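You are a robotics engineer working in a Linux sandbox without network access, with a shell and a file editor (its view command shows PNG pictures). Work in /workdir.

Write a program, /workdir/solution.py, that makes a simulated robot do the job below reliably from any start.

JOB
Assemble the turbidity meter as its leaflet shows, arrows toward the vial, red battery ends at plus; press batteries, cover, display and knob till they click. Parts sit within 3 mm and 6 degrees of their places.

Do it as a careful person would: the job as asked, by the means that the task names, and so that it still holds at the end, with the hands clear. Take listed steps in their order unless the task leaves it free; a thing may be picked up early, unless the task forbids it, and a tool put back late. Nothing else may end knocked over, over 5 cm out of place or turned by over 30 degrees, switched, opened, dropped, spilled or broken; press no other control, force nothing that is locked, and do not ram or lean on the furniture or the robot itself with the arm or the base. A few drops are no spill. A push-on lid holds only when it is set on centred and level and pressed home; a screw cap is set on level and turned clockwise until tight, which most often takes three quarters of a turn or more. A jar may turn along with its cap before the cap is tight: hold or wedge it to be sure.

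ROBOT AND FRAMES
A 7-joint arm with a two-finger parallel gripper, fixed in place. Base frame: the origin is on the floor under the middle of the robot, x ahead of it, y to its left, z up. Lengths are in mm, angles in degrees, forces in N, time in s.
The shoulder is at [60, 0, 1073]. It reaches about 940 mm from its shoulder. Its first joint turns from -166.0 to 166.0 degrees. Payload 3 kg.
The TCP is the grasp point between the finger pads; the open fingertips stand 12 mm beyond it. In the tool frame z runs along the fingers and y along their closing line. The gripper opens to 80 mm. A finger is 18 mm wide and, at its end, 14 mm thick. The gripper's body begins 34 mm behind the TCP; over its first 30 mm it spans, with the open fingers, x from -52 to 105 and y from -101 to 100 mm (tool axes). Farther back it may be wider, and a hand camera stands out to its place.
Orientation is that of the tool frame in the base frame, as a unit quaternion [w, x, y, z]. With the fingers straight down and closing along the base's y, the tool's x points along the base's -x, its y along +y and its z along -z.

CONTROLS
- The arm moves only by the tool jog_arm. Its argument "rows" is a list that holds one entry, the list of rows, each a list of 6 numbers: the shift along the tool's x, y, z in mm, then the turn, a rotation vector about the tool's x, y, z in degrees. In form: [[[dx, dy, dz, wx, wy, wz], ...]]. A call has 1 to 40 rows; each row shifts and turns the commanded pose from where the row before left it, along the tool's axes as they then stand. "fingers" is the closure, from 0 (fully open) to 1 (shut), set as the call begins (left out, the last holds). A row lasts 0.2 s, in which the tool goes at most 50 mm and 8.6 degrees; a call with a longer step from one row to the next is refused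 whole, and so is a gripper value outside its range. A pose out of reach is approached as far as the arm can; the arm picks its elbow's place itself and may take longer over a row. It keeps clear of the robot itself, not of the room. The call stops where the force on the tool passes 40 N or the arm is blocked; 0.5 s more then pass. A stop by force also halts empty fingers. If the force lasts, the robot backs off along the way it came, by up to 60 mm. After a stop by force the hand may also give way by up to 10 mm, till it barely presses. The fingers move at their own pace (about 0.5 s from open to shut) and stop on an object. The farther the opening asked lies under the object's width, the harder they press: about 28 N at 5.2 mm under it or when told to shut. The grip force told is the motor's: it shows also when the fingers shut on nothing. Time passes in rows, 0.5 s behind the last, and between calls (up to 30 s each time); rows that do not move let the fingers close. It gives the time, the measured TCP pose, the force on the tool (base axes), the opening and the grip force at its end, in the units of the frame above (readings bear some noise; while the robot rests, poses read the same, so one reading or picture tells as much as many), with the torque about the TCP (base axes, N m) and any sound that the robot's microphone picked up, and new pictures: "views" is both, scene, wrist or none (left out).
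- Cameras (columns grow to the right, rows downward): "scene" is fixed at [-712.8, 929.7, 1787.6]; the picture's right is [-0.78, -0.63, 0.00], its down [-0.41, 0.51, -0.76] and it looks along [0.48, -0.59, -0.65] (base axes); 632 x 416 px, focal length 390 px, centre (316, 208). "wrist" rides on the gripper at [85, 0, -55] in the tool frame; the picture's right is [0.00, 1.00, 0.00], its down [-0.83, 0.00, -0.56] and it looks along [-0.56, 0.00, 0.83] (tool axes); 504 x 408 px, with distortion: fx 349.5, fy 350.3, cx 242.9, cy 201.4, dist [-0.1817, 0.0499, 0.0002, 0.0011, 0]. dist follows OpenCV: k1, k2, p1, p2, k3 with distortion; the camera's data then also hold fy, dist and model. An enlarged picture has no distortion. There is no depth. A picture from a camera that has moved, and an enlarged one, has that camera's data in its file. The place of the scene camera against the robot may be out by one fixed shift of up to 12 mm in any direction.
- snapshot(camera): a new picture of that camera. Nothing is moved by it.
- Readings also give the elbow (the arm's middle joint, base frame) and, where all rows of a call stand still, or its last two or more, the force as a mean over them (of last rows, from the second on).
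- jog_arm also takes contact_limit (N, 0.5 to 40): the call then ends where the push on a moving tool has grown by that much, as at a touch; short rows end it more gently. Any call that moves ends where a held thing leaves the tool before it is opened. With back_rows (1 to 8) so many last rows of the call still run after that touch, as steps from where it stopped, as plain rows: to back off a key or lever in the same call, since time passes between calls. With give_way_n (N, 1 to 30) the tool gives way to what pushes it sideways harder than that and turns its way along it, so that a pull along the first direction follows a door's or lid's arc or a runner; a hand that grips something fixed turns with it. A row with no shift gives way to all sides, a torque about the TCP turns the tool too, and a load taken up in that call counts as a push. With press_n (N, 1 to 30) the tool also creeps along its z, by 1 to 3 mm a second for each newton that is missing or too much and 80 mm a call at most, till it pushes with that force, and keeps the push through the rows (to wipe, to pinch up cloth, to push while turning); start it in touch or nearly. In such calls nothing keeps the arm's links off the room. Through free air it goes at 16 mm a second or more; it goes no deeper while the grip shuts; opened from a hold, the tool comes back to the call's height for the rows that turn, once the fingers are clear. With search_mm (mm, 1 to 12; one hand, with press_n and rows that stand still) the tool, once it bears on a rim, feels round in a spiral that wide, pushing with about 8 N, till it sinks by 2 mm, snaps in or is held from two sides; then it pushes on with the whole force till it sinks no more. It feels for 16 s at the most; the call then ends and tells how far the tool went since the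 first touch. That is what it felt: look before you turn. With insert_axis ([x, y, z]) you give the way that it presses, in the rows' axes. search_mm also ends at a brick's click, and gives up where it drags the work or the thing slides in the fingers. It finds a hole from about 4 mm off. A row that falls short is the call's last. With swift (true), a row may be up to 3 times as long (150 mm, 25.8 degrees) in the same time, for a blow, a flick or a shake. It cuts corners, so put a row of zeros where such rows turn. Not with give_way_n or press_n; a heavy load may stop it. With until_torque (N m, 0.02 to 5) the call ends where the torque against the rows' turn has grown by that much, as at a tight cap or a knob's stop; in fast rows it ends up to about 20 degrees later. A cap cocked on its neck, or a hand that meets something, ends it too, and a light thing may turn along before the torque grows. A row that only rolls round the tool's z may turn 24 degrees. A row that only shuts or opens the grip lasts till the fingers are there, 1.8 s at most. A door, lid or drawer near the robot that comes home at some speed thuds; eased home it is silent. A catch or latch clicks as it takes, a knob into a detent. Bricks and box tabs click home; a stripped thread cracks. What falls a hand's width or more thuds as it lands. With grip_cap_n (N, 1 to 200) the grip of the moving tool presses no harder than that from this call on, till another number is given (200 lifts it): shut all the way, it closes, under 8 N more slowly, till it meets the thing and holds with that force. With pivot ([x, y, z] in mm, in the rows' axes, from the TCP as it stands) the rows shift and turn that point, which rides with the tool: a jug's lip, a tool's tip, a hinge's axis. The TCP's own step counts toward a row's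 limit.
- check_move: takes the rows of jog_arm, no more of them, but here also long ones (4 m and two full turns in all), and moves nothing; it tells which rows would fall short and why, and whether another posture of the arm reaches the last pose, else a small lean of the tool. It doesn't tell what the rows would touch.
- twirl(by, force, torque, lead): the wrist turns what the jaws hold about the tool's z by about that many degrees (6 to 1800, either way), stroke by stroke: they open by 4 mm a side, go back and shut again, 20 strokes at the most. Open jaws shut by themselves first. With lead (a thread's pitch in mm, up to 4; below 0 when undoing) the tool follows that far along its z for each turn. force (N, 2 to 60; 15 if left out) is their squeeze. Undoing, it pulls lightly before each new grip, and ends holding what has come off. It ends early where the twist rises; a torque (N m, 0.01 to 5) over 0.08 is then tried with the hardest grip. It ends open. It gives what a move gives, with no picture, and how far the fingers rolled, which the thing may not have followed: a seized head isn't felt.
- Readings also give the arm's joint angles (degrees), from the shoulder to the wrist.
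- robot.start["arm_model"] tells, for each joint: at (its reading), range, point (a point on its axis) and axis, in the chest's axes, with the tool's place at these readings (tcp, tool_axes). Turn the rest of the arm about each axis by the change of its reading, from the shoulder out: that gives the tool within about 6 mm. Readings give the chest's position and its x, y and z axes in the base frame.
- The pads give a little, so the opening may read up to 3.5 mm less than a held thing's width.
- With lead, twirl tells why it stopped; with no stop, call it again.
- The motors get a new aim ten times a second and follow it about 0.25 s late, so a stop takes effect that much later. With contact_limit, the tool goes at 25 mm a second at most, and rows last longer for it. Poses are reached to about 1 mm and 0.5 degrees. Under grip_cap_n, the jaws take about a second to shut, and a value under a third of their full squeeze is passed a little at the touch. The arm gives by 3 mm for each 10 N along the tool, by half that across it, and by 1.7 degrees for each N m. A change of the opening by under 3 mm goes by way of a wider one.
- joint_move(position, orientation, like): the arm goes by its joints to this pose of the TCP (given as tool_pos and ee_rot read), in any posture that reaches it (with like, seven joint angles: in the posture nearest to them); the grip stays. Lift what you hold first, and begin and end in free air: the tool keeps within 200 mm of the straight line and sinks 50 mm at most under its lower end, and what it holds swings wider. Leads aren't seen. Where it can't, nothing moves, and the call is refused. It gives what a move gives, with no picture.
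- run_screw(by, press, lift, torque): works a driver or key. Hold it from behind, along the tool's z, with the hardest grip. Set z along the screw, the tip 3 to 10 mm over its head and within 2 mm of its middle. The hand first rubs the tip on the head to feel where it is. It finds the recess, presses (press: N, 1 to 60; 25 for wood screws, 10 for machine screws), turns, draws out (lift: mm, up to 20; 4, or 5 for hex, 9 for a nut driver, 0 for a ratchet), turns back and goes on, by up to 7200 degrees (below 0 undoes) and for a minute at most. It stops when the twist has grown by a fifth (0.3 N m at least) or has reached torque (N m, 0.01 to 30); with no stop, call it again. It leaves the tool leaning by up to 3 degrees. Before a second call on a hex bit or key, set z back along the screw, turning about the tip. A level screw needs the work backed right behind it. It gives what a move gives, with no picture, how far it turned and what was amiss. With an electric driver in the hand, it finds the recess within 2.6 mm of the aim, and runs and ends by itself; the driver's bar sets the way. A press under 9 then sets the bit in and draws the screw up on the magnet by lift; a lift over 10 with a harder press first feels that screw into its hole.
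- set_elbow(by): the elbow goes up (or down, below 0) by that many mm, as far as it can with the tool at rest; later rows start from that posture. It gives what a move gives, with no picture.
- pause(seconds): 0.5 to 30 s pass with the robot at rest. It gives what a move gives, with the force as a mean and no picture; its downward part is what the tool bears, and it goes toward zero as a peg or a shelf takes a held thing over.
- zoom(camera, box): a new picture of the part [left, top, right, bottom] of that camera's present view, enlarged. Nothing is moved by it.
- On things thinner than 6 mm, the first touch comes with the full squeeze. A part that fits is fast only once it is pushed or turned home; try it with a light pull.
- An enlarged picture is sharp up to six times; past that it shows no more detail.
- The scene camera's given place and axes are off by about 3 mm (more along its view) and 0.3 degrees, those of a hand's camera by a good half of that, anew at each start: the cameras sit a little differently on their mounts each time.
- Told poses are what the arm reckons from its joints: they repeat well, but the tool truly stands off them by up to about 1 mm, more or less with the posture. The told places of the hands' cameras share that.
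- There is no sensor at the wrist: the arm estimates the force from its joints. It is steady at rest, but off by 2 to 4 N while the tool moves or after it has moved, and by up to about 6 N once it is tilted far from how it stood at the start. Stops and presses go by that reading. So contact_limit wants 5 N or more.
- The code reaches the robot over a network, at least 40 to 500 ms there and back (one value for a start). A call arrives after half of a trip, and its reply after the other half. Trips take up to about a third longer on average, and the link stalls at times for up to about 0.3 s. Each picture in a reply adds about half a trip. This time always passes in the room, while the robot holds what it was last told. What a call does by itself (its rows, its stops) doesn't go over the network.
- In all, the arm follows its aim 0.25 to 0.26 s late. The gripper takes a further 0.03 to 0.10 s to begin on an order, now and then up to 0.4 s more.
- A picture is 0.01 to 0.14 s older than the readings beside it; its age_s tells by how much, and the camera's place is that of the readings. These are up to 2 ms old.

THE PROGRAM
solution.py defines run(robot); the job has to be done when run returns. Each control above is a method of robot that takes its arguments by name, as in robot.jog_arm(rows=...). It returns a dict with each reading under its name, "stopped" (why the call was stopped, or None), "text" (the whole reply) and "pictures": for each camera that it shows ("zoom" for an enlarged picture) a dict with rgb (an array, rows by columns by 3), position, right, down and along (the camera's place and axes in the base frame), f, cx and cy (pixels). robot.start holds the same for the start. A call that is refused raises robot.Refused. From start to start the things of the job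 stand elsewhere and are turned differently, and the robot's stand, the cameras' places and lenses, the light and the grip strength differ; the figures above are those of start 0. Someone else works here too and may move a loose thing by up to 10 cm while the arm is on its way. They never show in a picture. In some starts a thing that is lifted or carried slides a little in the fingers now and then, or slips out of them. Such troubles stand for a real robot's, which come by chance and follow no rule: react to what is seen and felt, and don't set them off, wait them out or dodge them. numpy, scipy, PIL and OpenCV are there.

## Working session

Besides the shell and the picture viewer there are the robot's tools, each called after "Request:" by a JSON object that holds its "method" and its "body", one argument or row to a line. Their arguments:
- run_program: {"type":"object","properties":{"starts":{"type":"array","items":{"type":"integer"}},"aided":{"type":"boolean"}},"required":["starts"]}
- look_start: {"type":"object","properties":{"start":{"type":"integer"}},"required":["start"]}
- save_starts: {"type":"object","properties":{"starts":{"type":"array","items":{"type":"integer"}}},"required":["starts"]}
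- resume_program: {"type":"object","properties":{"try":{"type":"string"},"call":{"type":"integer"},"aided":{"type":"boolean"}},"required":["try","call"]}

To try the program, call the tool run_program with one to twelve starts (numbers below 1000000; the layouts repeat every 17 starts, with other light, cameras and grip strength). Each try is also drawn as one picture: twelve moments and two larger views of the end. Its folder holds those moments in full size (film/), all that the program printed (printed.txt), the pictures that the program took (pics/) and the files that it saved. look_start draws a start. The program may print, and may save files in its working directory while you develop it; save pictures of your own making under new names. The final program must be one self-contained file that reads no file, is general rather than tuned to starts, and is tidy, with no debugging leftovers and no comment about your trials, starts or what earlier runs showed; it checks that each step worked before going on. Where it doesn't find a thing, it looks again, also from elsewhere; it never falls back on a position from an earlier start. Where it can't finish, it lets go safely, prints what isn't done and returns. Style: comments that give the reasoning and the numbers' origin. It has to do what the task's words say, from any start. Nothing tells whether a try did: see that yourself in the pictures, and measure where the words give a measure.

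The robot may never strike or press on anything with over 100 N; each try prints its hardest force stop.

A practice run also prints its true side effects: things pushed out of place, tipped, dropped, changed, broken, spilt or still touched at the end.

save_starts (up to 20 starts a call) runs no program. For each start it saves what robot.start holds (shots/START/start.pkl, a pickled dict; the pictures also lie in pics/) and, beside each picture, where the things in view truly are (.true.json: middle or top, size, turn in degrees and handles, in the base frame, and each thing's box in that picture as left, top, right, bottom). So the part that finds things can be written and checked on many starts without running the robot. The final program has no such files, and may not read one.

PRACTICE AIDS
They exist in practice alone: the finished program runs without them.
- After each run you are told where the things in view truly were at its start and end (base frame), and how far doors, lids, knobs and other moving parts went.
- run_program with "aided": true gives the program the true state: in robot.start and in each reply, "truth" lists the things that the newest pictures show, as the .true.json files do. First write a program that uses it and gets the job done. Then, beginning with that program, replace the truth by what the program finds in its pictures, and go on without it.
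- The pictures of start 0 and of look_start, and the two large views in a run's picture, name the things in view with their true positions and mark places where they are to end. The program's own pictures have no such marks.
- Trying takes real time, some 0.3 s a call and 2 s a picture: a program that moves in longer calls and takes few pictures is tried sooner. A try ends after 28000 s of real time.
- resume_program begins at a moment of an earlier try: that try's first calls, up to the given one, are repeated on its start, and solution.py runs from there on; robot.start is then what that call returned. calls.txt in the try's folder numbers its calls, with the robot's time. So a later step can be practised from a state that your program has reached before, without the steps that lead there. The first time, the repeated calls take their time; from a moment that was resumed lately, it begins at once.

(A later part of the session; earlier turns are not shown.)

```bash
cd /workdir && cat src/30_view.py src/40_meter.py
```

```text
# ---------------------------------------------------------------------------------------------
# Pictures
# ---------------------------------------------------------------------------------------------

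CAMERA_PLACE = np.array([85.0, 0.0, -55.0])     # in the tool frame, from the robot's description


def told_pose(picture):
    axes = np.column_stack([picture[name] for name in ("right", "down", "along")])
    return pose(picture["position"], Rotation.from_matrix(axes).as_matrix())


class Mount:
    """How the hand camera truly stands, given the place that a picture tells.

    The told place has two errors. One stays the same in the base frame; as the camera rides on
    the hand, it shows when told places are compared with tool poses at several turns of the hand.
    The other is the camera's offset on its mount, which only pictures can show.
    """

    def __init__(self, tools, tolds):
        drawn = pose(CAMERA_PLACE, tools[0][:3, :3].T @ tolds[0][:3, :3])
        terms = np.vstack([np.c_[tool[:3, :3], np.eye(3)] for tool in tools])
        gaps = np.vstack([np.c_[told[:3, 3] - (tool @ drawn)[:3, 3],
                                turn_vector(told[:3, :3] @ (tool @ drawn)[:3, :3].T)]
                          for tool, told in zip(tools, tolds)])
        # What the poses leave open stays as the robot's description has it.
        terms, gaps = np.vstack([terms, 0.5 * np.eye(6)[:3]]), np.vstack([gaps, np.zeros((3, 2))])
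        errors = np.linalg.lstsq(terms, gaps, rcond=None)[0]
        self.on_tool = pose(CAMERA_PLACE + errors[:3, 0], turn(*errors[:3, 1]) @ drawn[:3, :3])
        self.shift, self.tilt = errors[3:].T
        self.offset = np.eye(4)

    def tool(self, told):
        steady = pose(told[:3, 3] - self.shift, turn(*-self.tilt) @ told[:3, :3])
        return steady @ inverse(self.on_tool)

    def camera(self, tool):
        return tool @ self.on_tool @ self.offset


class View:
    """A picture of the hand camera with its projection."""

    def __init__(self, picture, mount, opening):
        self.rgb = np.asarray(picture["rgb"], np.float32)
        self.height, self.width = self.rgb.shape[:2]
        self.smooth = cv2.GaussianBlur(self.rgb, (0, 0), 1.0)
        self.focal = np.array([picture["f"], picture.get("fy", picture["f"])], float)
        self.centre = np.array([picture["cx"], picture["cy"]], float)
        self.distortion = np.array(picture.get("dist", np.zeros(5)), float)
        self.told, self.opening = told_pose(picture), opening
        self.place(mount)

    def place(self, mount):
        self.tool = mount.tool(self.told)
        self.camera = mount.camera(self.tool)

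    def project(self, points, camera=None):
        """Pixel coordinates, in which pixel i covers i to i + 1."""
        local = apply(inverse(self.camera if camera is None else camera), points)
        # The lens polynomial folds back far outside the picture, so the slope is limited.
        x, y = np.moveaxis(np.clip(local[..., :2] / np.maximum(local[..., 2:], 1), -1.5, 1.5), -1, 0)
        k1, k2, p1, p2, k3 = self.distortion
        r2 = x * x + y * y
        radial = 1 + r2 * (k1 + r2 * (k2 + r2 * k3))
        bent = np.stack([x * radial + 2 * p1 * x * y + p2 * (r2 + 2 * x * x),
                         y * radial + p1 * (r2 + 2 * y * y) + 2 * p2 * x * y], axis=-1)
        return bent * self.focal + self.centre

    def on_plane(self, pixels, z):
        """Where the rays of these pixels meet the level plane at height z."""
        flat = ((np.asarray(pixels, float) - self.centre) / self.focal).reshape(-1, 1, 2)
        flat = cv2.undistortPoints(flat, np.eye(3), self.distortion).reshape(-1, 2)
        rays = np.c_[flat, np.ones(len(flat))] @ self.camera[:3, :3].T
        eye = self.camera[:3, 3]
        return eye + rays * ((z - eye[2]) / np.minimum(rays[:, 2:], -1e-3))

    def scale(self, point):
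        """Pixels per mm at a point."""
        return self.focal[0] / max(apply(inverse(self.camera), point)[2], 1)

    def holds(self, pixels, margin=0.0):
        return ((pixels >= margin) & (pixels <= [self.width - margin, self.height - margin])).all(-1)

    def sample(self, image, pixels, order=1):
        where = [pixels[..., 1] - 0.5, pixels[..., 0] - 0.5]
        if image.ndim == 2:
            return map_coordinates(image, where, order=order, mode="nearest")
        return np.stack([self.sample(image[..., i], pixels, order) for i in range(3)], axis=-1)

    def paint(self, image, points, value, convex=True):
        """Fill the outline of some points in an image of this view's size."""
        pixels = np.round((self.project(points) - 0.5) * 16).astype(np.int32)
        cv2.fillPoly(image, [cv2.convexHull(pixels) if convex else pixels], value, shift=4)

    def mask(self, point_sets, grow=0):
        image = np.zeros((self.height, self.width), np.uint8)
        for points in point_sets:
            self.paint(image, points, 1)
        grow = int(round(grow))
        return cv2.dilate(image, np.ones((2 * grow + 1,) * 2, np.uint8)) if grow else image

    def finger_mask(self, grow=3):
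        return self.mask([apply(self.tool, piece) for piece in finger_pieces(self.opening)], grow)


def finger_pieces(opening):
    """Convex pieces that cover both fingers, in the tool frame.

    The tip is 18 mm wide, 14 mm thick and 19 mm long; above it the finger slants outward till
    its back stands 27 mm off the pad's face where it meets the body.
    """
    levels = ((12, 9, 0, 14.5), (-8, 9, 0, 15)), ((-8, 9.5, 6, 16), (-36, 11, 14, 28))
    return [np.array([[sx * half, side * (opening / 2 + y), z] for z, half, *ys in piece
                      for y in ys for sx in (-1, 1)]) for piece in levels for side in (-1, 1)]


def picture_normals(view, points, tangents):
    """Pixels of outline points, and unit normals to the right of the outline's direction."""
    pixels = view.project(points)
    way = view.project(points + 0.05 * tangents / np.linalg.norm(tangents, axis=1)[:, None]) - pixels
    return pixels, np.c_[way[:, 1], -way[:, 0]] / (np.linalg.norm(way, axis=1)[:, None] + 1e-9)


def peak_offsets(strength, steps):
    """Where each row of strength peaks (between samples), its height, and whether it is inside."""
    rows, best = np.arange(len(strength)), strength.argmax(axis=1)
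    inside = (best > 0) & (best < len(steps) - 1)
    best = np.clip(best, 1, len(steps) - 2)
    left, top, right = (strength[rows, best + i] for i in (-1, 0, 1))
    between = 0.5 * (left - right) / np.minimum(left - 2 * top + right, -1e-9)
    return steps[best] + np.clip(between, -1, 1) * (steps[1] - steps[0]), top, inside


# ---------------------------------------------------------------------------------------------
# Finding the meter
# ---------------------------------------------------------------------------------------------

SHOULDER = np.array([60.0, 0.0, 1073.0])


def spot_meter(view):
    """Match the pattern of dark openings in the light top against the picture, seen from above.

    Gives the correlation and the pose, good to about 3 mm and 2 degrees.
    """
    cell, z = 2.5, TABLE_HEIGHT + HOUSING_HEIGHT
    size = np.array(HOUSING) - 4
    pattern = np.ones((int(size[1] / cell), int(size[0] / cell)), np.float32)
    half = (np.array(pattern.shape[::-1]) - 1) / 2
    for outline in (*OPENINGS.values(), rectangle(*HEADER.centre[:2], *2 * HEADER.half[:2])):
        cv2.fillPoly(pattern, [np.round((outline / cell + half) * 16).astype(np.int32)], 0, shift=4)
    pattern = cv2.GaussianBlur(pattern, (0, 0), 1.0)
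    grey = np.sqrt(view.smooth.mean(axis=2))
    middle = view.on_plane([view.centre], z)[0]
    steps = np.arange(-200, 200) * cell
    grid = np.stack([*np.meshgrid(steps, steps), np.zeros((400, 400))], axis=-1)
    pixels = (view.project(grid + middle) - 0.5).astype(np.float32)
    above = cv2.remap(grey, pixels[..., 0], pixels[..., 1], cv2.INTER_LINEAR)
    # A little fixed noise keeps the correlation defined where the picture ends.
    above += np.random.default_rng(0).normal(0, 0.1, above.shape).astype(np.float32)
    best = (-1.0, None)
    for yaw in range(0, 360, 3):
        spin = cv2.getRotationMatrix2D((200, 200), yaw, 1)
        match = cv2.matchTemplate(cv2.warpAffine(above, spin, (400, 400), borderMode=cv2.BORDER_REFLECT),
                                  pattern, cv2.TM_CCOEFF_NORMED)
        _, score, _, corner = cv2.minMaxLoc(match)
        if score > best[0]:
            offset = (np.array(corner) + half - 200) * cell
            best = (score, pose(middle + turn(z=yaw) @ [*offset, 0], turn(z=yaw)))
    return best


def meter_edges(names):
    """Points on the rims of these openings and of the housing, and directions that have the
    light top on their right when seen from above."""
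    points, tangents = [], []
    outlines = [(OPENINGS[name], 2.0) for name in names] + [(rectangle(0, 0, *HOUSING)[::-1], 5.0)]
    for outline, spacing in outlines:
        on, side = along_outline(outline, spacing)
        away = np.linalg.norm(on[:, None] - outline[None], axis=2).min(axis=1)
        keep = (away > 1.5) | (len(outline) > 4)        # corners are blurred
        points.append(at_height(on, 0)[keep])
        tangents.append(at_height((np.roll(outline, -1, axis=0) - outline)[side], 0)[keep])
    return np.vstack(points), np.vstack(tangents)


def find_rims(view, points, tangents, reach, hidden):
    """Seek the step from dark to light within reach (mm) of each point.

    Gives the numbers of the points for which there is one, its pixel and its normal.
    """
    pixels, normals = picture_normals(view, points, tangents)
    normals = -normals                          # rows grow downward, which mirrors the picture
    span = max(reach * view.scale(points.mean(axis=0)), 2.5)
    steps = np.arange(-span, span + 0.01, 0.5)
    line = pixels[:, None] + steps[None, :, None] * normals[:, None]
    grey = view.sample(view.smooth.mean(axis=2), line, order=3)
    offset, slope, inside = peak_offsets(np.gradient(grey, steps, axis=1), steps)
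    # A true rim is a step of at least 2 % of the brightness for each pixel; shadows are softer.
    good = (inside & (slope > 0.02 * grey.max(axis=1)) & view.holds(line, 2).all(axis=1)
            & ~view.sample(hidden, line, order=0).any(axis=1))
    return np.flatnonzero(good), (pixels + offset[:, None] * normals)[good], normals[good]


def fit_meter(views, start, spreads, reaches, names=tuple(OPENINGS), covers=()):
    """Fit the meter's pose, and the camera's offset on its mount, to the rims in the views.

    spreads holds how far each may be off: the meter's x, y, z and yaw, the camera's place and
    its turn. covers are the vertices of things that may hide rims. Gives the pose, the further
    offset of the camera, the median miss in mm and the number of rim points that were used.
    """
    points, tangents = meter_edges(names)
    fixed = [apply(start, solid.vertices) for solid in (HEADER, SHAFT)]
    hidden = [view.finger_mask(6) | view.mask([*fixed, *covers], 1.5 * view.scale(start[:3, 3]))
              for view in views]
    spreads = np.array([*spreads[:4], *[spreads[4]] * 3, *[spreads[5]] * 3])

    def unpack(x):
        x = x * spreads
        return pose(start[:3, 3] + x[:3], turn(z=x[3]) @ start[:3, :3]), pose(x[4:7], turn(*x[7:]))

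    def misses(x, found):
        meter, mount = unpack(x)
        return np.concatenate([
            ((view.project(apply(meter, points[used]), camera @ mount) - pixels) * normals).sum(1)
            / view.scale(start[:3, 3]) for view, camera, (used, pixels, normals)
            in zip(views, cameras, found)])

    cameras, x = [view.camera for view in views], np.zeros(10)
    for reach in reaches:
        meter, mount = unpack(x)
        found = []
        for view, camera, mask in zip(views, cameras, hidden):
            view.camera = camera @ mount
            found.append(find_rims(view, apply(meter, points), tangents @ meter[:3, :3].T, reach, mask))
            view.camera = camera
        if sum(len(used) for used, _, _ in found) < 12:
            return start, np.eye(4), np.inf, 0
        # Neighbouring points share their errors, so each counts as good to 0.5 mm only.
        soft = max(reach / 8, 0.1)
        x = least_squares(lambda x: np.r_[softened(misses(x, found), soft) / 0.5, x], x).x
    left = np.abs(misses(x, found))
    return *unpack(x), float(np.median(left)), len(left)


def softened(misses, scale):
    """Residuals whose squares grow only as a logarithm beyond scale, so that strays count little."""
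    return np.sign(misses) * scale * np.sqrt(np.log1p((misses / scale) ** 2))
```

```bash
cd /workdir && cat src/50_parts.py
```

```text
# ---------------------------------------------------------------------------------------------
# Finding and measuring parts
# ---------------------------------------------------------------------------------------------

# Hue, saturation and brightness of each colour, with the housing's cream taken as white. A range
# is (none below, full from, full to, none above); brightness has to allow for the hand's shadow.
ANY = (-2, -1, 999, 1000)
COLOURS = {
    "red": ((-28, -14, 9, 16), (0.30, 0.45, 2, 3), ANY),
    "orange": ((10, 16, 29, 35), (0.36, 0.52, 2, 3), (0.08, 0.16, 9, 10)),
    "yellow": ((34, 39, 60, 75), (0.28, 0.44, 2, 3), ANY),
    "green": ((85, 110, 152, 166), (0.22, 0.35, 2, 3), ANY),
    "teal": ((125, 145, 188, 203), (0.14, 0.26, 2, 3), (-1, 0, 0.55, 0.8)),
    "blue": ((205, 214, 236, 255), (0.32, 0.46, 2, 3), ANY),
    "screen": ((55, 80, 155, 180), (0.03, 0.07, 0.3, 0.42), (0.2, 0.33, 9, 10)),
    "sample": ((15, 30, 100, 170), (0.0, 0.04, 0.42, 0.55), (0.08, 0.15, 0.6, 0.8)),
    "grey": (ANY, (-1, 0, 0.30, 0.42), (0.06, 0.12, 0.7, 0.95)),
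    "black": (ANY, (-1, 0, 0.40, 0.60), (-1, 0, 0.3, 0.45)),
    "paper": (ANY, (-1, 0, 0.22, 0.34), (0.2, 0.35, 9, 10)),
    "white": (ANY, (-1, 0, 0.14, 0.26), (0.25, 0.42, 9, 10)),
}
DARK, LIGHT = ("grey", "black", "sample"), ("paper", "white")

RESTING = (5, 5, 0.02, 0.01, 0.01, 10)      # what fit_part may change of a part on a level floor


def ramp(value, low, high):
    return np.clip((value - low) / (high - low), 0, 1)


def housing_white(views, meter):
    """The colour of the housing's top; pixels that are burnt out give only its brightness."""
    strip = np.stack(np.meshgrid(np.arange(-100, 30, 3.0), [-44, -40, -36, -32]), -1).reshape(-1, 2)
    front = np.c_[np.arange(-100, 100, 3.0), np.tile([-HOUSING[1] / 2, -3], (67, 1))]
    seen = []
    for view in views:
        faces_camera = apply(inverse(meter), view.camera[:3, 3])[1] < -100
        points = np.vstack([at_height(strip, 0), front[:len(front) * faces_camera]])
        pixels = view.project(apply(meter, points))
        clear = view.holds(pixels, 2) & (view.sample(view.finger_mask(6), pixels, 0) == 0)
        seen.append(view.sample(view.smooth, pixels[clear]))
    seen = np.vstack(seen)
    brightest = seen.max(axis=1)
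    usable = seen[brightest <= max(245, np.percentile(brightest, 5))]
    tint = np.median(usable / usable.max(axis=1, keepdims=True), axis=0)
    return (tint * np.percentile(brightest, 80)).astype(np.float32)


class Scan:
    """A view made ready for finding parts in it.

    covers are the vertices of things in front of which nothing is sought.
    """

    def __init__(self, view, white, covers=(), fingers=True):
        self.view = view
        balanced = view.smooth / white
        self.hsv = cv2.cvtColor(balanced, cv2.COLOR_RGB2HSV)
        # In logarithms a shadow shifts brightness alone. Tints differ less than brightness does,
        # but are steadier, so they count threefold.
        logs = np.log(balanced + 0.05)
        self.shade = logs.mean(axis=2)
        self.looks = logs * 3 - self.shade[..., None] * (3 - 3 ** -0.5)
        self.hidden = view.mask(covers) | (view.finger_mask() if fingers else 0)
        self.known = {}

    def colour(self, name):
        """How well each pixel fits a colour, from 0 to 1."""
        if name not in self.known:
            fit = np.ones(self.shade.shape, np.float32)
            for channel, (a, b, c, d) in enumerate(COLOURS[name]):
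                value = self.hsv[..., channel]
                if channel == 0 and name == "red":
                    value = wrap(value)
                fit *= ramp(value, a, b) * ramp(value, d, c)
            self.known[name] = fit
        return self.known[name]

    def border(self, name, inner, outer):
        """How much each pair of pixels looks like the two sides of that colour's border.

        Gives that and whether the pair can be seen at all.
        """
        def index(pixels):
            return (np.clip(pixels[..., 1], 0, self.view.height - 1).astype(int),
                    np.clip(pixels[..., 0], 0, self.view.width - 1).astype(int))

        a, b = index(inner), index(outer)
        seen = self.view.holds(inner, 1) & self.view.holds(outer, 1) & (self.hidden[a] == 0)
        fit = self.colour(name)
        if name in DARK + LIGHT:
            seen &= self.hidden[b] == 0
            value = fit[a] * ramp(np.linalg.norm(self.looks[a] - self.looks[b], axis=-1), 0.08, 0.22)
            if name in DARK:
                value *= ramp(self.shade[b] - self.shade[a], -0.15, 0.05)
            elif name == "paper":
                value *= ramp(self.shade[a] - self.shade[b], -0.05, 0.15)
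        elif name == "orange":      # the table's wood has the same hue, but is paler
            value = fit[a] * ramp(self.hsv[a][..., 1] - self.hsv[b][..., 1], 0.04, 0.12)
        else:
            value = fit[a] * (1 - 0.8 * fit[b])
        return value * seen, seen


def outline(view, kind, where, spacing, marks=False):
    """Points along the part's outline in this view, for each colour that it has.

    Yields the colour, the points in the part's frame, their pixels and the outward normals.
    """
    shapes = []
    for solid in kind.seen_from(apply(inverse(where), view.camera[:3, 3])):
        pixels = view.project(apply(where, solid.vertices)).astype(np.float32)
        hull = cv2.convexHull(pixels, returnPoints=False)[:, 0]
        shapes.append((solid.colour, solid.vertices[hull], pixels[hull]))
    hulls = [pixels for _, _, pixels in shapes]
    if marks and angle_between(where[:3, 2], view.camera[:3, 3] - where[:3, 3]) < 72:
        shapes += [(colour, corners[::-1], view.project(apply(where, corners[::-1])))
                   for corners, colour in kind.marks[-1:]]
    scale = view.scale(where[:3, 3])
    for number, (colour, corners, pixels) in enumerate(shapes):
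        sides = np.roll(pixels, -1, axis=0) - pixels
        lengths = np.linalg.norm(sides, axis=1) + 1e-6
        points, side = along_outline(corners, spacing * scale, lengths)
        normals = (np.c_[sides[:, 1], -sides[:, 0]] / lengths[:, None])[side]
        on = view.project(apply(where, points))
        keep = np.ones(len(on), bool)
        for other, hull in enumerate(hulls):
            # A solid's outline ends behind a nearer solid, and is lost before one of its colour.
            if other != number < len(hulls) and (other < number or shapes[other][0] == colour):
                keep &= [cv2.pointPolygonTest(hull, (u, v), False) < 0
                         for u, v in on + normals * scale]
        if keep.any():
            yield colour, points[keep], on[keep], normals[keep]


def support(scan, kind, where, gap, shifts=np.zeros((1, 2)), spacing=4.0):
    """The share of the part's outline that the picture bears out, for each shift in pixels.

    Each side of the outline is sampled gap mm from it. An outline of which less than 60 % can
    be seen counts as lacking the rest.
    """
    gap = max(gap * scan.view.scale(where[:3, 3]), 1.8)
    total, seen, count = 0.0, 0.0, 0
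    for colour, _, pixels, normals in outline(scan.view, kind, where, spacing):
        on = pixels[None] + shifts[:, None]
        if kind is DISPLAY:
            value, visible = display_border(scan, on - gap * normals, on + gap * normals)
        else:
            value, visible = scan.border(colour, on - gap * normals, on + gap * normals)
        total, seen, count = total + value.sum(1), seen + visible.sum(1), count + len(pixels)
    return total / np.maximum(seen, 0.6 * count)


def display_border(scan, inner, outer):
    """The display's green case shows only at its sides; its top is black almost to the rim."""
    (teal, _), (black, seen) = (scan.border(name, inner, outer) for name in ("teal", "black"))
    return np.maximum(teal, black) * seen, seen


def filling(scan, kind, where):
    """How well the colours inside the outline agree: the worst of the part's colours."""
    view = scan.view
    labels = np.zeros(scan.shade.shape, np.uint8)
    eye = apply(inverse(where), view.camera[:3, 3])
    names = []
    for solid in kind.seen_from(eye)[::-1]:
        names.append(solid.colour)
        view.paint(labels, apply(where, solid.vertices), len(names))
    if eye[2] > kind.size[2] / 2 + 0.25 * np.linalg.norm(eye):
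        for corners, colour in kind.marks:
            names.append(colour)
            view.paint(labels, apply(where, corners), len(names), convex=False)
    labels[scan.hidden > 0] = 0
    shares = [scan.colour(name)[labels == number].mean() for number, name in enumerate(names, 1)
              if (name == "screen" if kind is DISPLAY else number <= len(kind.solids))
              and (labels == number).sum() > 20]
    return min(shares, default=0.0)


def rating(scan, kind, where):
    """From 0 to 1, how well a fitted part agrees with the picture; true parts reach 0.7 or more."""
    return float(support(scan, kind, where, 1.2, spacing=2.0)[0]
                 * ramp(filling(scan, kind, where), 0.15, 0.55))


def fit_part(scans, kind, start, axes, spreads, reaches, prior=None):
    """Fit a part's pose to its outline and marks.

    The pose may leave prior (else start) by about spreads: three shifts along the columns of
    axes, and three turns about them. reaches are the distances searched, in mm, round by round.
    """
    prior = start if prior is None else prior
    spreads = np.array(spreads, float)
    x = np.r_[(start[:3, 3] - prior[:3, 3]) @ axes,
              turn_vector(start[:3, :3] @ prior[:3, :3].T) @ axes] / spreads

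    def unpack(x):
        x = x * spreads
        return pose(prior[:3, 3] + axes @ x[:3], turn(*axes @ x[3:]) @ prior[:3, :3])

    def misses(x, found):
        where = unpack(x)
        return np.concatenate([((view.project(apply(where, points)) - pixels) * normals).sum(1)
                               / view.scale(where[:3, 3]) for view, points, pixels, normals in found])

    for reach in reaches:
        found = [(scan.view, *edge) for scan in scans
                 for edge in find_borders(scan, kind, unpack(x), reach)]
        if sum(len(points) for _, points, _, _ in found) < 8:
            break
        soft = max(reach / 5, 0.15)
        x = least_squares(lambda x: np.r_[softened(misses(x, found), soft) / 0.4, x], x,
                          max_nfev=8).x
    return unpack(x)


def find_borders(scan, kind, where, reach):
    """For points on the outline, the nearest clear border of the right colour along the normal."""
    view = scan.view
    scale = view.scale(where[:3, 3])
    span, gap = max(reach * scale, 2.5), max(0.7 * scale, 2.0)
    steps = np.linspace(-span, span, 2 * math.ceil(span / 0.7) + 1)
    for colour, points, pixels, normals in outline(view, kind, where, 1.3, marks=True):
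        line = pixels[:, None] + steps[None, :, None] * normals[:, None]
        inner, outer = line - gap * normals[:, None], line + gap * normals[:, None]
        likely, seen = (display_border(scan, inner, outer) if colour == "teal"
                        else scan.border(colour, inner, outer))
        # The steepest change of the picture's own values marks the border without bias.
        slope = np.linalg.norm(np.gradient(view.sample(view.smooth, line), steps, axis=1), axis=2)
        slope = cv2.GaussianBlur(slope, (7, 1), 1.2)
        likely = cv2.dilate(likely.astype(np.float32), np.ones((1, 3), np.uint8))
        offset, height, inside = peak_offsets(slope * likely * (1 - 0.4 * (steps / span) ** 2), steps)
        good = inside & (likely.max(axis=1) > 0.4) & (seen.mean(axis=1) > 0.7) & (height > 0.8)
        if good.any():
            yield points[good], (pixels + offset[:, None] * normals)[good], normals[good]


def read_direction(scan, kind, where):
    """Turn a fitted part so that the mark on its top lies as in the picture.

    Gives the pose and by how much that reading beats the next best (a correlation).
    """
    if not kind.marks or angle_between(where[:3, 2], scan.view.camera[:3, 3] - where[:3, 3]) > 72:
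        return where, 0.0
    corners = kind.marks[-1][0]
    lines = [np.arange(-half + 1.5, half - 1.4, 0.7) for half in kind.size[:2] / 2]
    grid = np.stack(np.meshgrid(*lines), axis=-1).reshape(-1, 2)
    mark = np.array([cv2.pointPolygonTest(corners[:, :2].astype(np.float32), (x, y), False) > 0
                     for x, y in grid], float)
    readings = []
    for quarter in range(0, 4, 1 if kind.size[0] == kind.size[1] else 2):
        turned = where @ pose(rotation=turn(z=90 * quarter))
        pixels = scan.view.project(apply(turned, at_height(grid, corners[0, 2])))
        light = scan.view.sample(scan.view.smooth, pixels).min(axis=1)
        readings.append((np.nan_to_num(np.corrcoef(light, mark)[0, 1]), turned))
    readings.sort(key=lambda reading: -reading[0])
    return readings[0][1], readings[0][0] - readings[1][0]


def resting(kind, rotation, x, y, floor):
    """The pose of a part that is turned so and rests on a level floor."""
    return pose((x, y, floor - (kind.vertices @ rotation.T)[:, 2].min()), rotation)


def outline_period(kind, rotation):
    """The turn about the upright after which a resting part's outline looks the same."""
    if kind is BATTERY or (kind is VIAL and abs(rotation[2, 2]) < 0.5):
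        return 360
    if kind.period == 0 and abs(rotation[2, 2]) > 0.5:
        return 1
    extent = np.ptp(kind.vertices @ rotation.T, axis=0)
    return 90 if abs(extent[0] - extent[1]) < 1 else 180


def seek(scan, kind, floor, cells, rotations=(np.eye(3),)):
    """Look for parts of a kind that rest on a floor, in square cells 40 mm wide.

    Gives (rating, pose) for the likeliest few, best first.
    """
    view = scan.view
    telling = {BATTERY: "green", DISPLAY: "screen", VIAL: "white"}.get(kind, kind.solids[-1].colour)
    cell = np.stack(np.meshgrid(*[np.arange(-20, 20.1, 2.5)] * 2, [0.0]), axis=-1).reshape(-1, 3)
    plain = scan.colour(telling) * (scan.hidden == 0)
    if telling in DARK:         # darker than what lies round it, which shadows are by less
        reach = int(95 * view.scale(view.on_plane([view.centre], floor)[0]) / 4) | 1
        small = cv2.morphologyEx(scan.shade[::4, ::4], cv2.MORPH_CLOSE, np.ones((reach, reach)))
        plain = plain * (cv2.resize(small, plain.shape[::-1]) - scan.shade > 0.15)
    guesses = []
    for (x, y), rotation in itertools.product(cells, rotations):
        middle = resting(kind, rotation, x, y, floor)[:3, 3]
        places = middle + cell
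        pixels = view.project(places)
        probes = view.project(places + rotation @ [0, 0, 24 * (kind is VIAL)])
        near = cv2.dilate((view.sample(plain, probes, 0) * view.holds(probes)).reshape(17, 17),
                          np.ones((7, 7), np.uint8)).ravel() > 0.5
        if not near.any():
            continue
        shifts = (pixels - view.project(middle))[near]
        best = (0.0, None)
        for yaw in range(0, outline_period(kind, rotation), 10 if max(kind.size) > 40 else 15):
            where = pose(middle, turn(z=yaw) @ rotation)
            scores = support(scan, kind, where, 3.0, shifts, max(kind.size) / 7)
            if scores.max() > best[0]:
                best = (scores.max(), pose(places[near][scores.argmax()], where[:3, :3]))
        guesses.append(best)
    found, tried = [], []
    for score, where in sorted(guesses, key=lambda guess: -guess[0]):
        if score < 0.35 or len(tried) >= 5:
            break
        if all(np.linalg.norm(where[:3, 3] - other[:3, 3]) > 8 or len(rotations) > 1 for other in tried):
            tried.append(where)
            where = fit_part([scan], kind, where, np.eye(3), RESTING, (4, 2.5))
            where = read_direction(scan, kind, where)[0]
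            found.append((rating(scan, kind, where), where))
    return sorted(found, key=lambda item: -item[0])



def find_leaflet(scans, meter):
    """Fit the leaflet, which leans back behind the meter, to its outline; gives (support, pose)."""
    def agreement(where):
        return np.mean([support(scan, LEAFLET, where, 5.0, spacing=12.0)[0] for scan in scans])

    lean = turn(x=-LEAFLET_LEAN)
    guesses = [meter @ pose((x, y, 3 - HOUSING_HEIGHT), lean)
               for x in range(-120, 121, 8) for y in range(52, 125, 8)]
    where = fit_part(scans, LEAFLET, max(guesses, key=agreement), meter[:3, :3],
                     (8, 8, 0.01, 0.01, 0.01, 1), (8, 4, 3))
    return agreement(where), where


class Thing:
    """A part, or the battery rest, at a pose."""

    def __init__(self, kind, where):
        self.kind, self.where = kind, where

    @property
    def vertices(self):
        return apply(self.where, self.kind.vertices)

    def overlaps(self, other):
        """Whether the middle of one lies in the other."""
        return any(solid.distance(apply(inverse(a.where), b.where[:3, 3])) < 4
                   for a, b in ((self, other), (other, self)) for solid in a.kind.solids)


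def table_cells(meter, leaflet):
    """Middles of the 40 mm cells of the table that neither the meter nor the leaflet covers."""
    grid = np.stack(np.meshgrid(np.arange(-400, 401, 40), np.arange(-200, 201, 40)), -1).reshape(-1, 2)
    cells = apply(meter, at_height(grid, 0))
    return cells[is_open(cells, meter, leaflet, -20)][:, :2]


def is_open(points, meter, leaflet, margin):
    """Whether points lie, seen from above, by a margin off the housing and the leaflet."""
    on_meter = apply(inverse(meter), points)
    behind = apply(inverse(leaflet @ pose(rotation=turn(x=LEAFLET_LEAN))), points)
    return ((np.abs(on_meter[..., :2]) > np.array(HOUSING) / 2 + margin).any(axis=-1)
            & ((np.abs(behind[..., 0]) > LEAFLET.size[0] / 2 + margin) | (behind[..., 1] < -margin)))


def agreed_rating(scans, thing):
    """The mean of a thing's two best ratings in the views that hold all of it."""
    ratings = sorted(rating(scan, thing.kind, thing.where) for scan in scans
                     if scan.view.holds(scan.view.project(thing.vertices)).all())[-2:]
    return sum(ratings) / (2 if len(ratings) == 2 else 1.2)


def map_table(scans, meter, leaflet, wanted):
    """Find things that stand on the table; wanted lists a kind once for each of its things.

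    Gives (rating, thing) for the best that do not overlap.
    """
    cells, floor = table_cells(meter, leaflet), meter[2, 3] - HOUSING_HEIGHT
    candidates = []
    for kind in dict.fromkeys(wanted):
        guesses = sorted((guess for scan in scans for guess in seek(scan, kind, floor, cells)),
                         key=lambda guess: -guess[0])
        tried = []
        for score, where in guesses:
            if (score < 0.3 or not is_open(where[:3, 3], meter, leaflet, 3)
                    or any(np.linalg.norm(where[:3, 3] - other[:3, 3]) < 6 for other in tried)):
                continue
            tried.append(where)
            near = [scan for scan in scans if scan.view.holds(scan.view.project(where[:3, 3]))]
            thing = Thing(kind, fit_part(near, kind, where, np.eye(3), RESTING, (4, 2)))
            candidates.append((agreed_rating(near, thing), thing))
    found, wanted = [], list(wanted)
    for score, thing in sorted(candidates, key=lambda candidate: -candidate[0]):
        if thing.kind in wanted and not any(
                thing.overlaps(other) for _, other in found if {thing.kind, other.kind} != {BATTERY, REST}):
            wanted.remove(thing.kind)
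            found.append((score, thing))
    map_table.all = candidates
    return found
```

```bash
cd /workdir && cat src/60_arm.py src/70_plan.py
```

```text
# ---------------------------------------------------------------------------------------------
# The arm
# ---------------------------------------------------------------------------------------------

FINGERTIP = 12.0                # beyond the TCP
FULL_OPENING = 80.0
TOUCH = 8.0                     # a push that stands clear of the force estimate's 2 to 4 N of error
POINTING_DOWN = np.diag([-1.0, 1.0, -1.0])
# The last joint allows the hand from -119 to 209 degrees about the upright, counted from the
# heading of the arm with the camera on the robot's side. Its middle is 45.
YAW_MIDDLE, YAW_SPAN = 45.0, 152.0


def hand_rotation(yaw, pitch=0.0):
    """Fingers down and the camera looking along yaw; pitch tips the fingers toward the camera."""
    return turn(z=yaw) @ POINTING_DOWN @ turn(y=pitch)


def hand_yaw(tool):
    """The yaw of a tool pose, unwound into the range that the last joint covers."""
    middle = heading(tool[:3, 3] - SHOULDER) + YAW_MIDDLE
    return middle + wrap(heading(tool[:3, 1]) - 90 - middle)


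def blend(start, end, shares):
    """Poses on the straight way between two, turning through the last joint's free range."""
    yaws = hand_yaw(start), hand_yaw(end)
    first, last = (turn(z=-yaw) @ tool[:3, :3] for yaw, tool in zip(yaws, (start, end)))
    tilt = turn_vector(first.T @ last)
    return [pose(start[:3, 3] + s * (end[:3, 3] - start[:3, 3]),
                 turn(z=yaws[0] + s * (yaws[1] - yaws[0])) @ first @ turn(*s * tilt)) for s in shares]


def steps_between(start, end, shift, angle):
    """Poses from start to end that lie no more than shift and angle apart."""
    swing = abs(hand_yaw(end) - hand_yaw(start))
    first, last = (turn(z=-hand_yaw(tool)) @ tool[:3, :3] for tool in (start, end))
    swing += np.linalg.norm(turn_vector(first.T @ last))
    count = math.ceil(max(np.linalg.norm(end[:3, 3] - start[:3, 3]) / shift, swing / angle, 1))
    return blend(start, end, np.arange(1, count + 1) / count)


def reach_left(tool):
    """By how many mm the arm could stretch farther; below 0 the pose is out of reach.

    The flange lies 207 mm behind the TCP, the wrist 88 mm beside it, and the wrist gets 719 mm
    from the shoulder (the links of the arm's model). Nearer than 380 mm the arm folds too tightly.
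    """
    flange = tool[:3, 3] - 207 * tool[:3, 2] - SHOULDER
    along = flange @ tool[:3, 2]
    across = np.linalg.norm(flange - along * tool[:3, 2])
    turn_left = YAW_SPAN - abs(hand_yaw(tool) - heading(tool[:3, 3] - SHOULDER) - YAW_MIDDLE)
    return min(719 - math.hypot(along, across - 88), np.hypot(*flange[:2]) - 300, 10 + turn_left)


def rows_for(chain):
    """The rows of jog_arm that lead from the first pose through the others."""
    steps = [inverse(a) @ b for a, b in zip(chain, chain[1:])]
    return [[[float(v) for v in (*step[:3, 3], *turn_vector(step[:3, :3]))] for step in steps]]


class Arm:
    """Moves the tool to poses and takes pictures with the hand camera."""

    def __init__(self, robot):
        self.robot, self.clicks = robot, 0
        self.note(robot.start)
        self.aim = self.tool            # the commanded pose, from which the rows count
        self.lens = robot.start["pictures"]["wrist"]
        self.mount = Mount([self.tool], [told_pose(self.lens)])

    def note(self, reply):
        w, x, y, z = reply["ee_rot"]
        self.tool = pose(reply["tool_pos"], Rotation.from_quat([x, y, z, w]).as_matrix())
        self.opening, self.stopped = reply["opening"], reply["stopped"]
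        self.clicks += any(word in str(reply.get("heard")) for word in ("snap", "click"))

    def jog(self, poses, **options):
        """One call through closely spaced poses; False if the arm was stopped on the way."""
        self.note(self.robot.jog_arm(rows=rows_for([self.aim, *poses]), **options))
        # The joints stick by some tenths of a mm at random, so the reading corrects the aim only
        # in part, unless the robot has changed the aim itself.
        lost = self.stopped or "press_n" in options
        error = inverse(poses[-1]) @ self.tool
        self.aim = self.tool if lost else poses[-1] @ pose(
            0.4 * error[:3, 3], turn(*0.4 * turn_vector(error[:3, :3])))
        return not self.stopped

    def go(self, *targets, pace=35.0, rest=1, **options):
        """Go straight from target to target, by pace mm in each row."""
        chain = (self.aim, *targets)
        poses = [p for a, b in zip(chain, chain[1:]) for p in steps_between(a, b, pace, 7.0)]
        poses += [poses[-1]] * rest
        return all(self.jog(poses[first:first + 40], **options) for first in range(0, len(poses), 40))

    def line_up(self, target, point, within):
        """Go to a pose and correct till a point of the tool is this near its place, seen from above."""
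        for _ in range(4):
            if not self.go(target, pace=8, contact_limit=TOUCH):
                return False
            if np.hypot(*(apply(self.tool, point) - apply(target, point))[:2]) < within:
                break
        return True

    def feel(self, force):
        """Push straight down, feeling round on a rim till the held part sinks in."""
        down = [float(v) for v in self.aim[:3, :3].T @ -UP]
        self.jog([self.aim] * 3, press_n=force, search_mm=3.5, insert_axis=down)

    def can_follow(self, *targets):
        chain = (self.aim, *targets)
        poses = [p for a, b in zip(chain, chain[1:]) for p in steps_between(a, b, 150, 60)]
        return "would fall short" not in self.robot.check_move(rows=rows_for([self.aim, *poses]))

    def set_opening(self, width):
        closure = float(np.clip(1 - width / FULL_OPENING, 0, 1))
        self.note(self.robot.jog_arm(rows=[[[0.0] * 6] * 3], fingers=closure))

    def camera_pose(self, position, yaw, pitch):
        """The tool pose that puts the camera at a position."""
        rotation = hand_rotation(yaw, pitch)
        return pose(position - rotation @ CAMERA_PLACE, rotation)

    def snapshot(self):
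        return View(self.robot.snapshot(camera="wrist")["pictures"]["wrist"], self.mount, self.opening)

    def zoom(self, points, margin=0.1):
        """An enlarged picture that holds these points, as far as the camera sees them."""
        whole = View(self.lens, self.mount, self.opening)
        size = np.array([whole.width, whole.height])
        pixels = np.clip(whole.project(points, self.mount.camera(self.tool)), 0, size)
        low, high = pixels.min(axis=0), pixels.max(axis=0)
        box = size * np.clip(((high - low) / size).max() * (1 + 2 * margin), 1 / 6, 1)
        corner = np.clip((low + high - box) / 2, 0, size - box)
        reply = self.robot.zoom(camera="wrist", box=[int(v) for v in (*corner, *(corner + box))])
        return View(reply["pictures"]["zoom"], self.mount, self.opening)


# ---------------------------------------------------------------------------------------------
# Planning grips and ways
# ---------------------------------------------------------------------------------------------

# The gripper's body, the camera with its bracket, and the wrist, in the tool frame. Each is drawn
# 2 mm larger than it is.
HAND = np.vstack([solid.surface(spacing) for solid, spacing in (
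    (Box((0, 0, -49), (50, 207, 34)), 8), (Box((0, 0, -82), (70, 212, 36)), 12),
    (Box((90, 0, -64), (38, 44, 44)), 8), (Box((52, 0, -76), (60, 44, 32)), 12),
    (Box((-40, 0, -78), (28, 48, 48)), 12), (Box((0, 0, -125), (150, 210, 50)), 20),
    (Cylinder(134, -270, -150), 25))])
FINGER = np.vstack([box.surface(3) for box in (
    Box((0, 7, 2.5), (18, 14, 19)), Box((0, 12, -13.5), (20, 18, 13)), Box((0, 18, -27), (22, 20, 14)))])
BODY = [Box((0, 0, -HOUSING_HEIGHT / 2), (*HOUSING, HOUSING_HEIGHT)),
        Box((0, 0, 2 - HOUSING_HEIGHT), (HOUSING[0], HOUSING[1] + 22, 4)), HEADER, SHAFT]
# The leaflet with its stand, 5 mm larger on all sides for the error of its fit.
LEAFLET_SPACE = Box((0, 95, 150), (430, 200, 360))
AMPLE = 6.0                     # more clearance than this earns a plan nothing


def hand_points(opening):
    finger = FINGER + [0, opening / 2, 0]
    return np.vstack([HAND, finger, finger * [1, -1, 1]])


class Space:
    """What the hand must not touch."""

    def __init__(self, meter, leaflet, things):
        self.floor = meter[2, 3] - HOUSING_HEIGHT
        placed = [(solid, meter) for solid in BODY] + [(LEAFLET_SPACE, leaflet)]
        placed += [(solid, thing.where) for thing in things for solid in thing.kind.solids]
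        self.solids = []
        for solid, where in placed:
            corners = apply(where, solid.vertices)
            self.solids.append((solid, inverse(where), corners.min(axis=0) - 2 * AMPLE,
                                corners.max(axis=0) + 2 * AMPLE))

    def clearance(self, points):
        """The least distance to anything but the table, up to 12 mm; below 0 within 1.5 mm of it."""
        low, high = points.min(axis=0), points.max(axis=0)
        if low[2] < self.floor + 1.5:
            return -1.0
        least = 2 * AMPLE
        for solid, back, start, end in self.solids:
            if (start < high).all() and (end > low).all():
                near = points[points[:, 2] < end[2]]
                least = min(least, solid.distance(apply(back, near)).min())
        return least

    def cost(self, tool, points, most=AMPLE):
        """What it costs to come down to a pose: nothing with ample room, infinity without any."""
        room = min(most, reach_left(tool) - 9, reach_left(raised(tool, 70)) - 9)
        for lift in (0, 25):
            if room >= 1:
                room = min(room, self.clearance(apply(raised(tool, lift), points)))
        return 0.4 * (AMPLE - room) ** 2 if room >= 1 else np.inf


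class Grip:
    """A way to grip a thing: the tool's pose, the width between the pads, the opening before."""

    def __init__(self, thing, tool, width, opening, cost):
        self.hold = inverse(tool) @ thing.where         # the thing's pose in the tool frame
        self.width, self.opening, self.cost = width, opening, cost

    def tool(self, where):
        return where @ inverse(self.hold)


def grips(thing, space, pitches):
    """All clear grips on a thing, the cheapest first."""
    kind, vertices = thing.kind, thing.vertices
    level = [axis for axis in thing.where[:3, :3].T if abs(axis[2]) < 0.5]
    is_round = kind.period == 0 and thing.where[2, 2] ** 2 > 0.5
    yaws = heading(level[0]) + np.arange(0, 360, 15 if is_round else 90)
    top, found = vertices[:, 2].max(), []
    for yaw, depth, pitch in itertools.product(yaws, kind.depths, pitches):
        tips = max(top - depth, vertices[:, 2].min() + 2.2)
        rotation = hand_rotation(yaw, pitch)
        between = vertices[vertices[:, 2] > tips] @ turn(z=yaw)
        low, high = between.min(axis=0), between.max(axis=0)
        width = high[1] - low[1]
        # A leaning finger reaches lowest with a corner of its tip.
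        dip = FINGERTIP * math.cos(math.radians(pitch)) + 9 * abs(math.sin(math.radians(pitch)))
        tool = pose(turn(z=yaw) @ [*(low + high)[:2] / 2, tips + dip], rotation)
        # Shallow, leaning and end-to-end grips hold less surely.
        cost = 0.4 * (kind.depths[0] - depth) + 0.1 * abs(pitch) + 8 * (width > 48)
        room, gap = min((space.cost(tool, hand_points(width + 2 * gap), gap), gap) for gap in (6, 3))
        if room < np.inf and width + 2 * gap <= FULL_OPENING:
            found.append(Grip(thing, tool, width, width + 2 * gap, cost + room))
    return sorted(found, key=lambda grip: grip.cost)


def plan_move(arm, thing, space, goals, pitches=(0,)):
    """The best (grip, goal) that takes a thing to one of the goals, or None.

    goals are (cost, pose at which the thing is let go, ...), the cheapest first.
    """
    plans = []
    for grip in grips(thing, space, pitches):
        pick, points = grip.tool(thing.where), hand_points(grip.width + 6)
        best = (min([cost for cost, *_ in plans], default=np.inf) + 3, None)
        for goal in goals:
            put = grip.tool(goal[1])
            cost = grip.cost + goal[0] + abs(hand_yaw(put) - hand_yaw(pick)) / 200
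            if cost < best[0] and put[2, 2] < -0.5:
                best = min(best, (cost + space.cost(put, points), goal), key=lambda plan: plan[0])
        if best[1] is not None:
            plans.append((*best, grip))
    for _, goal, grip in sorted(plans, key=lambda plan: plan[0])[:4]:
        pick, put = grip.tool(thing.where), grip.tool(goal[1])
        if arm.can_follow(raised(pick, 80), pick, raised(pick, 80), raised(put, 60), put):
            return grip, goal
    return None


def plan_way(start, end, space, points, meter):
    """Poses that lead up, across and down to end, as low as is clear; None if there is no way.

    The way across stays above the tallest part, since loose things may have been moved. Where the
    leaflet is in the way, it bends through a point in front of the meter.
    """
    lowest = min(apply(tool, points)[:, 2].min() - tool[2, 3] for tool in (start, end))
    least = max(space.floor + VIAL.size[2] + 5 - lowest, min(start[2, 3], end[2, 3]))
    for lift, bend in itertools.product((0, 12, 30, 60, 100, 160, 240), (False, True)):
        way = [raised(tool, max(least + lift - tool[2, 3], 0)) for tool in (start, end)]
        if bend:
            middle = blend(*way, [0.5])[0]
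            front = apply(inverse(meter), middle[:3, 3]) * [1, 0, 1] + [0, -90, 0]
            way.insert(1, pose(apply(meter, front), middle[:3, :3]))
        if all(reach_left(tool) > 4 and space.clearance(apply(tool, points)) >= 4
               for a, b in zip(way, way[1:]) for tool in steps_between(a, b, 14, 7)):
            return [*way, end]
    return None
```

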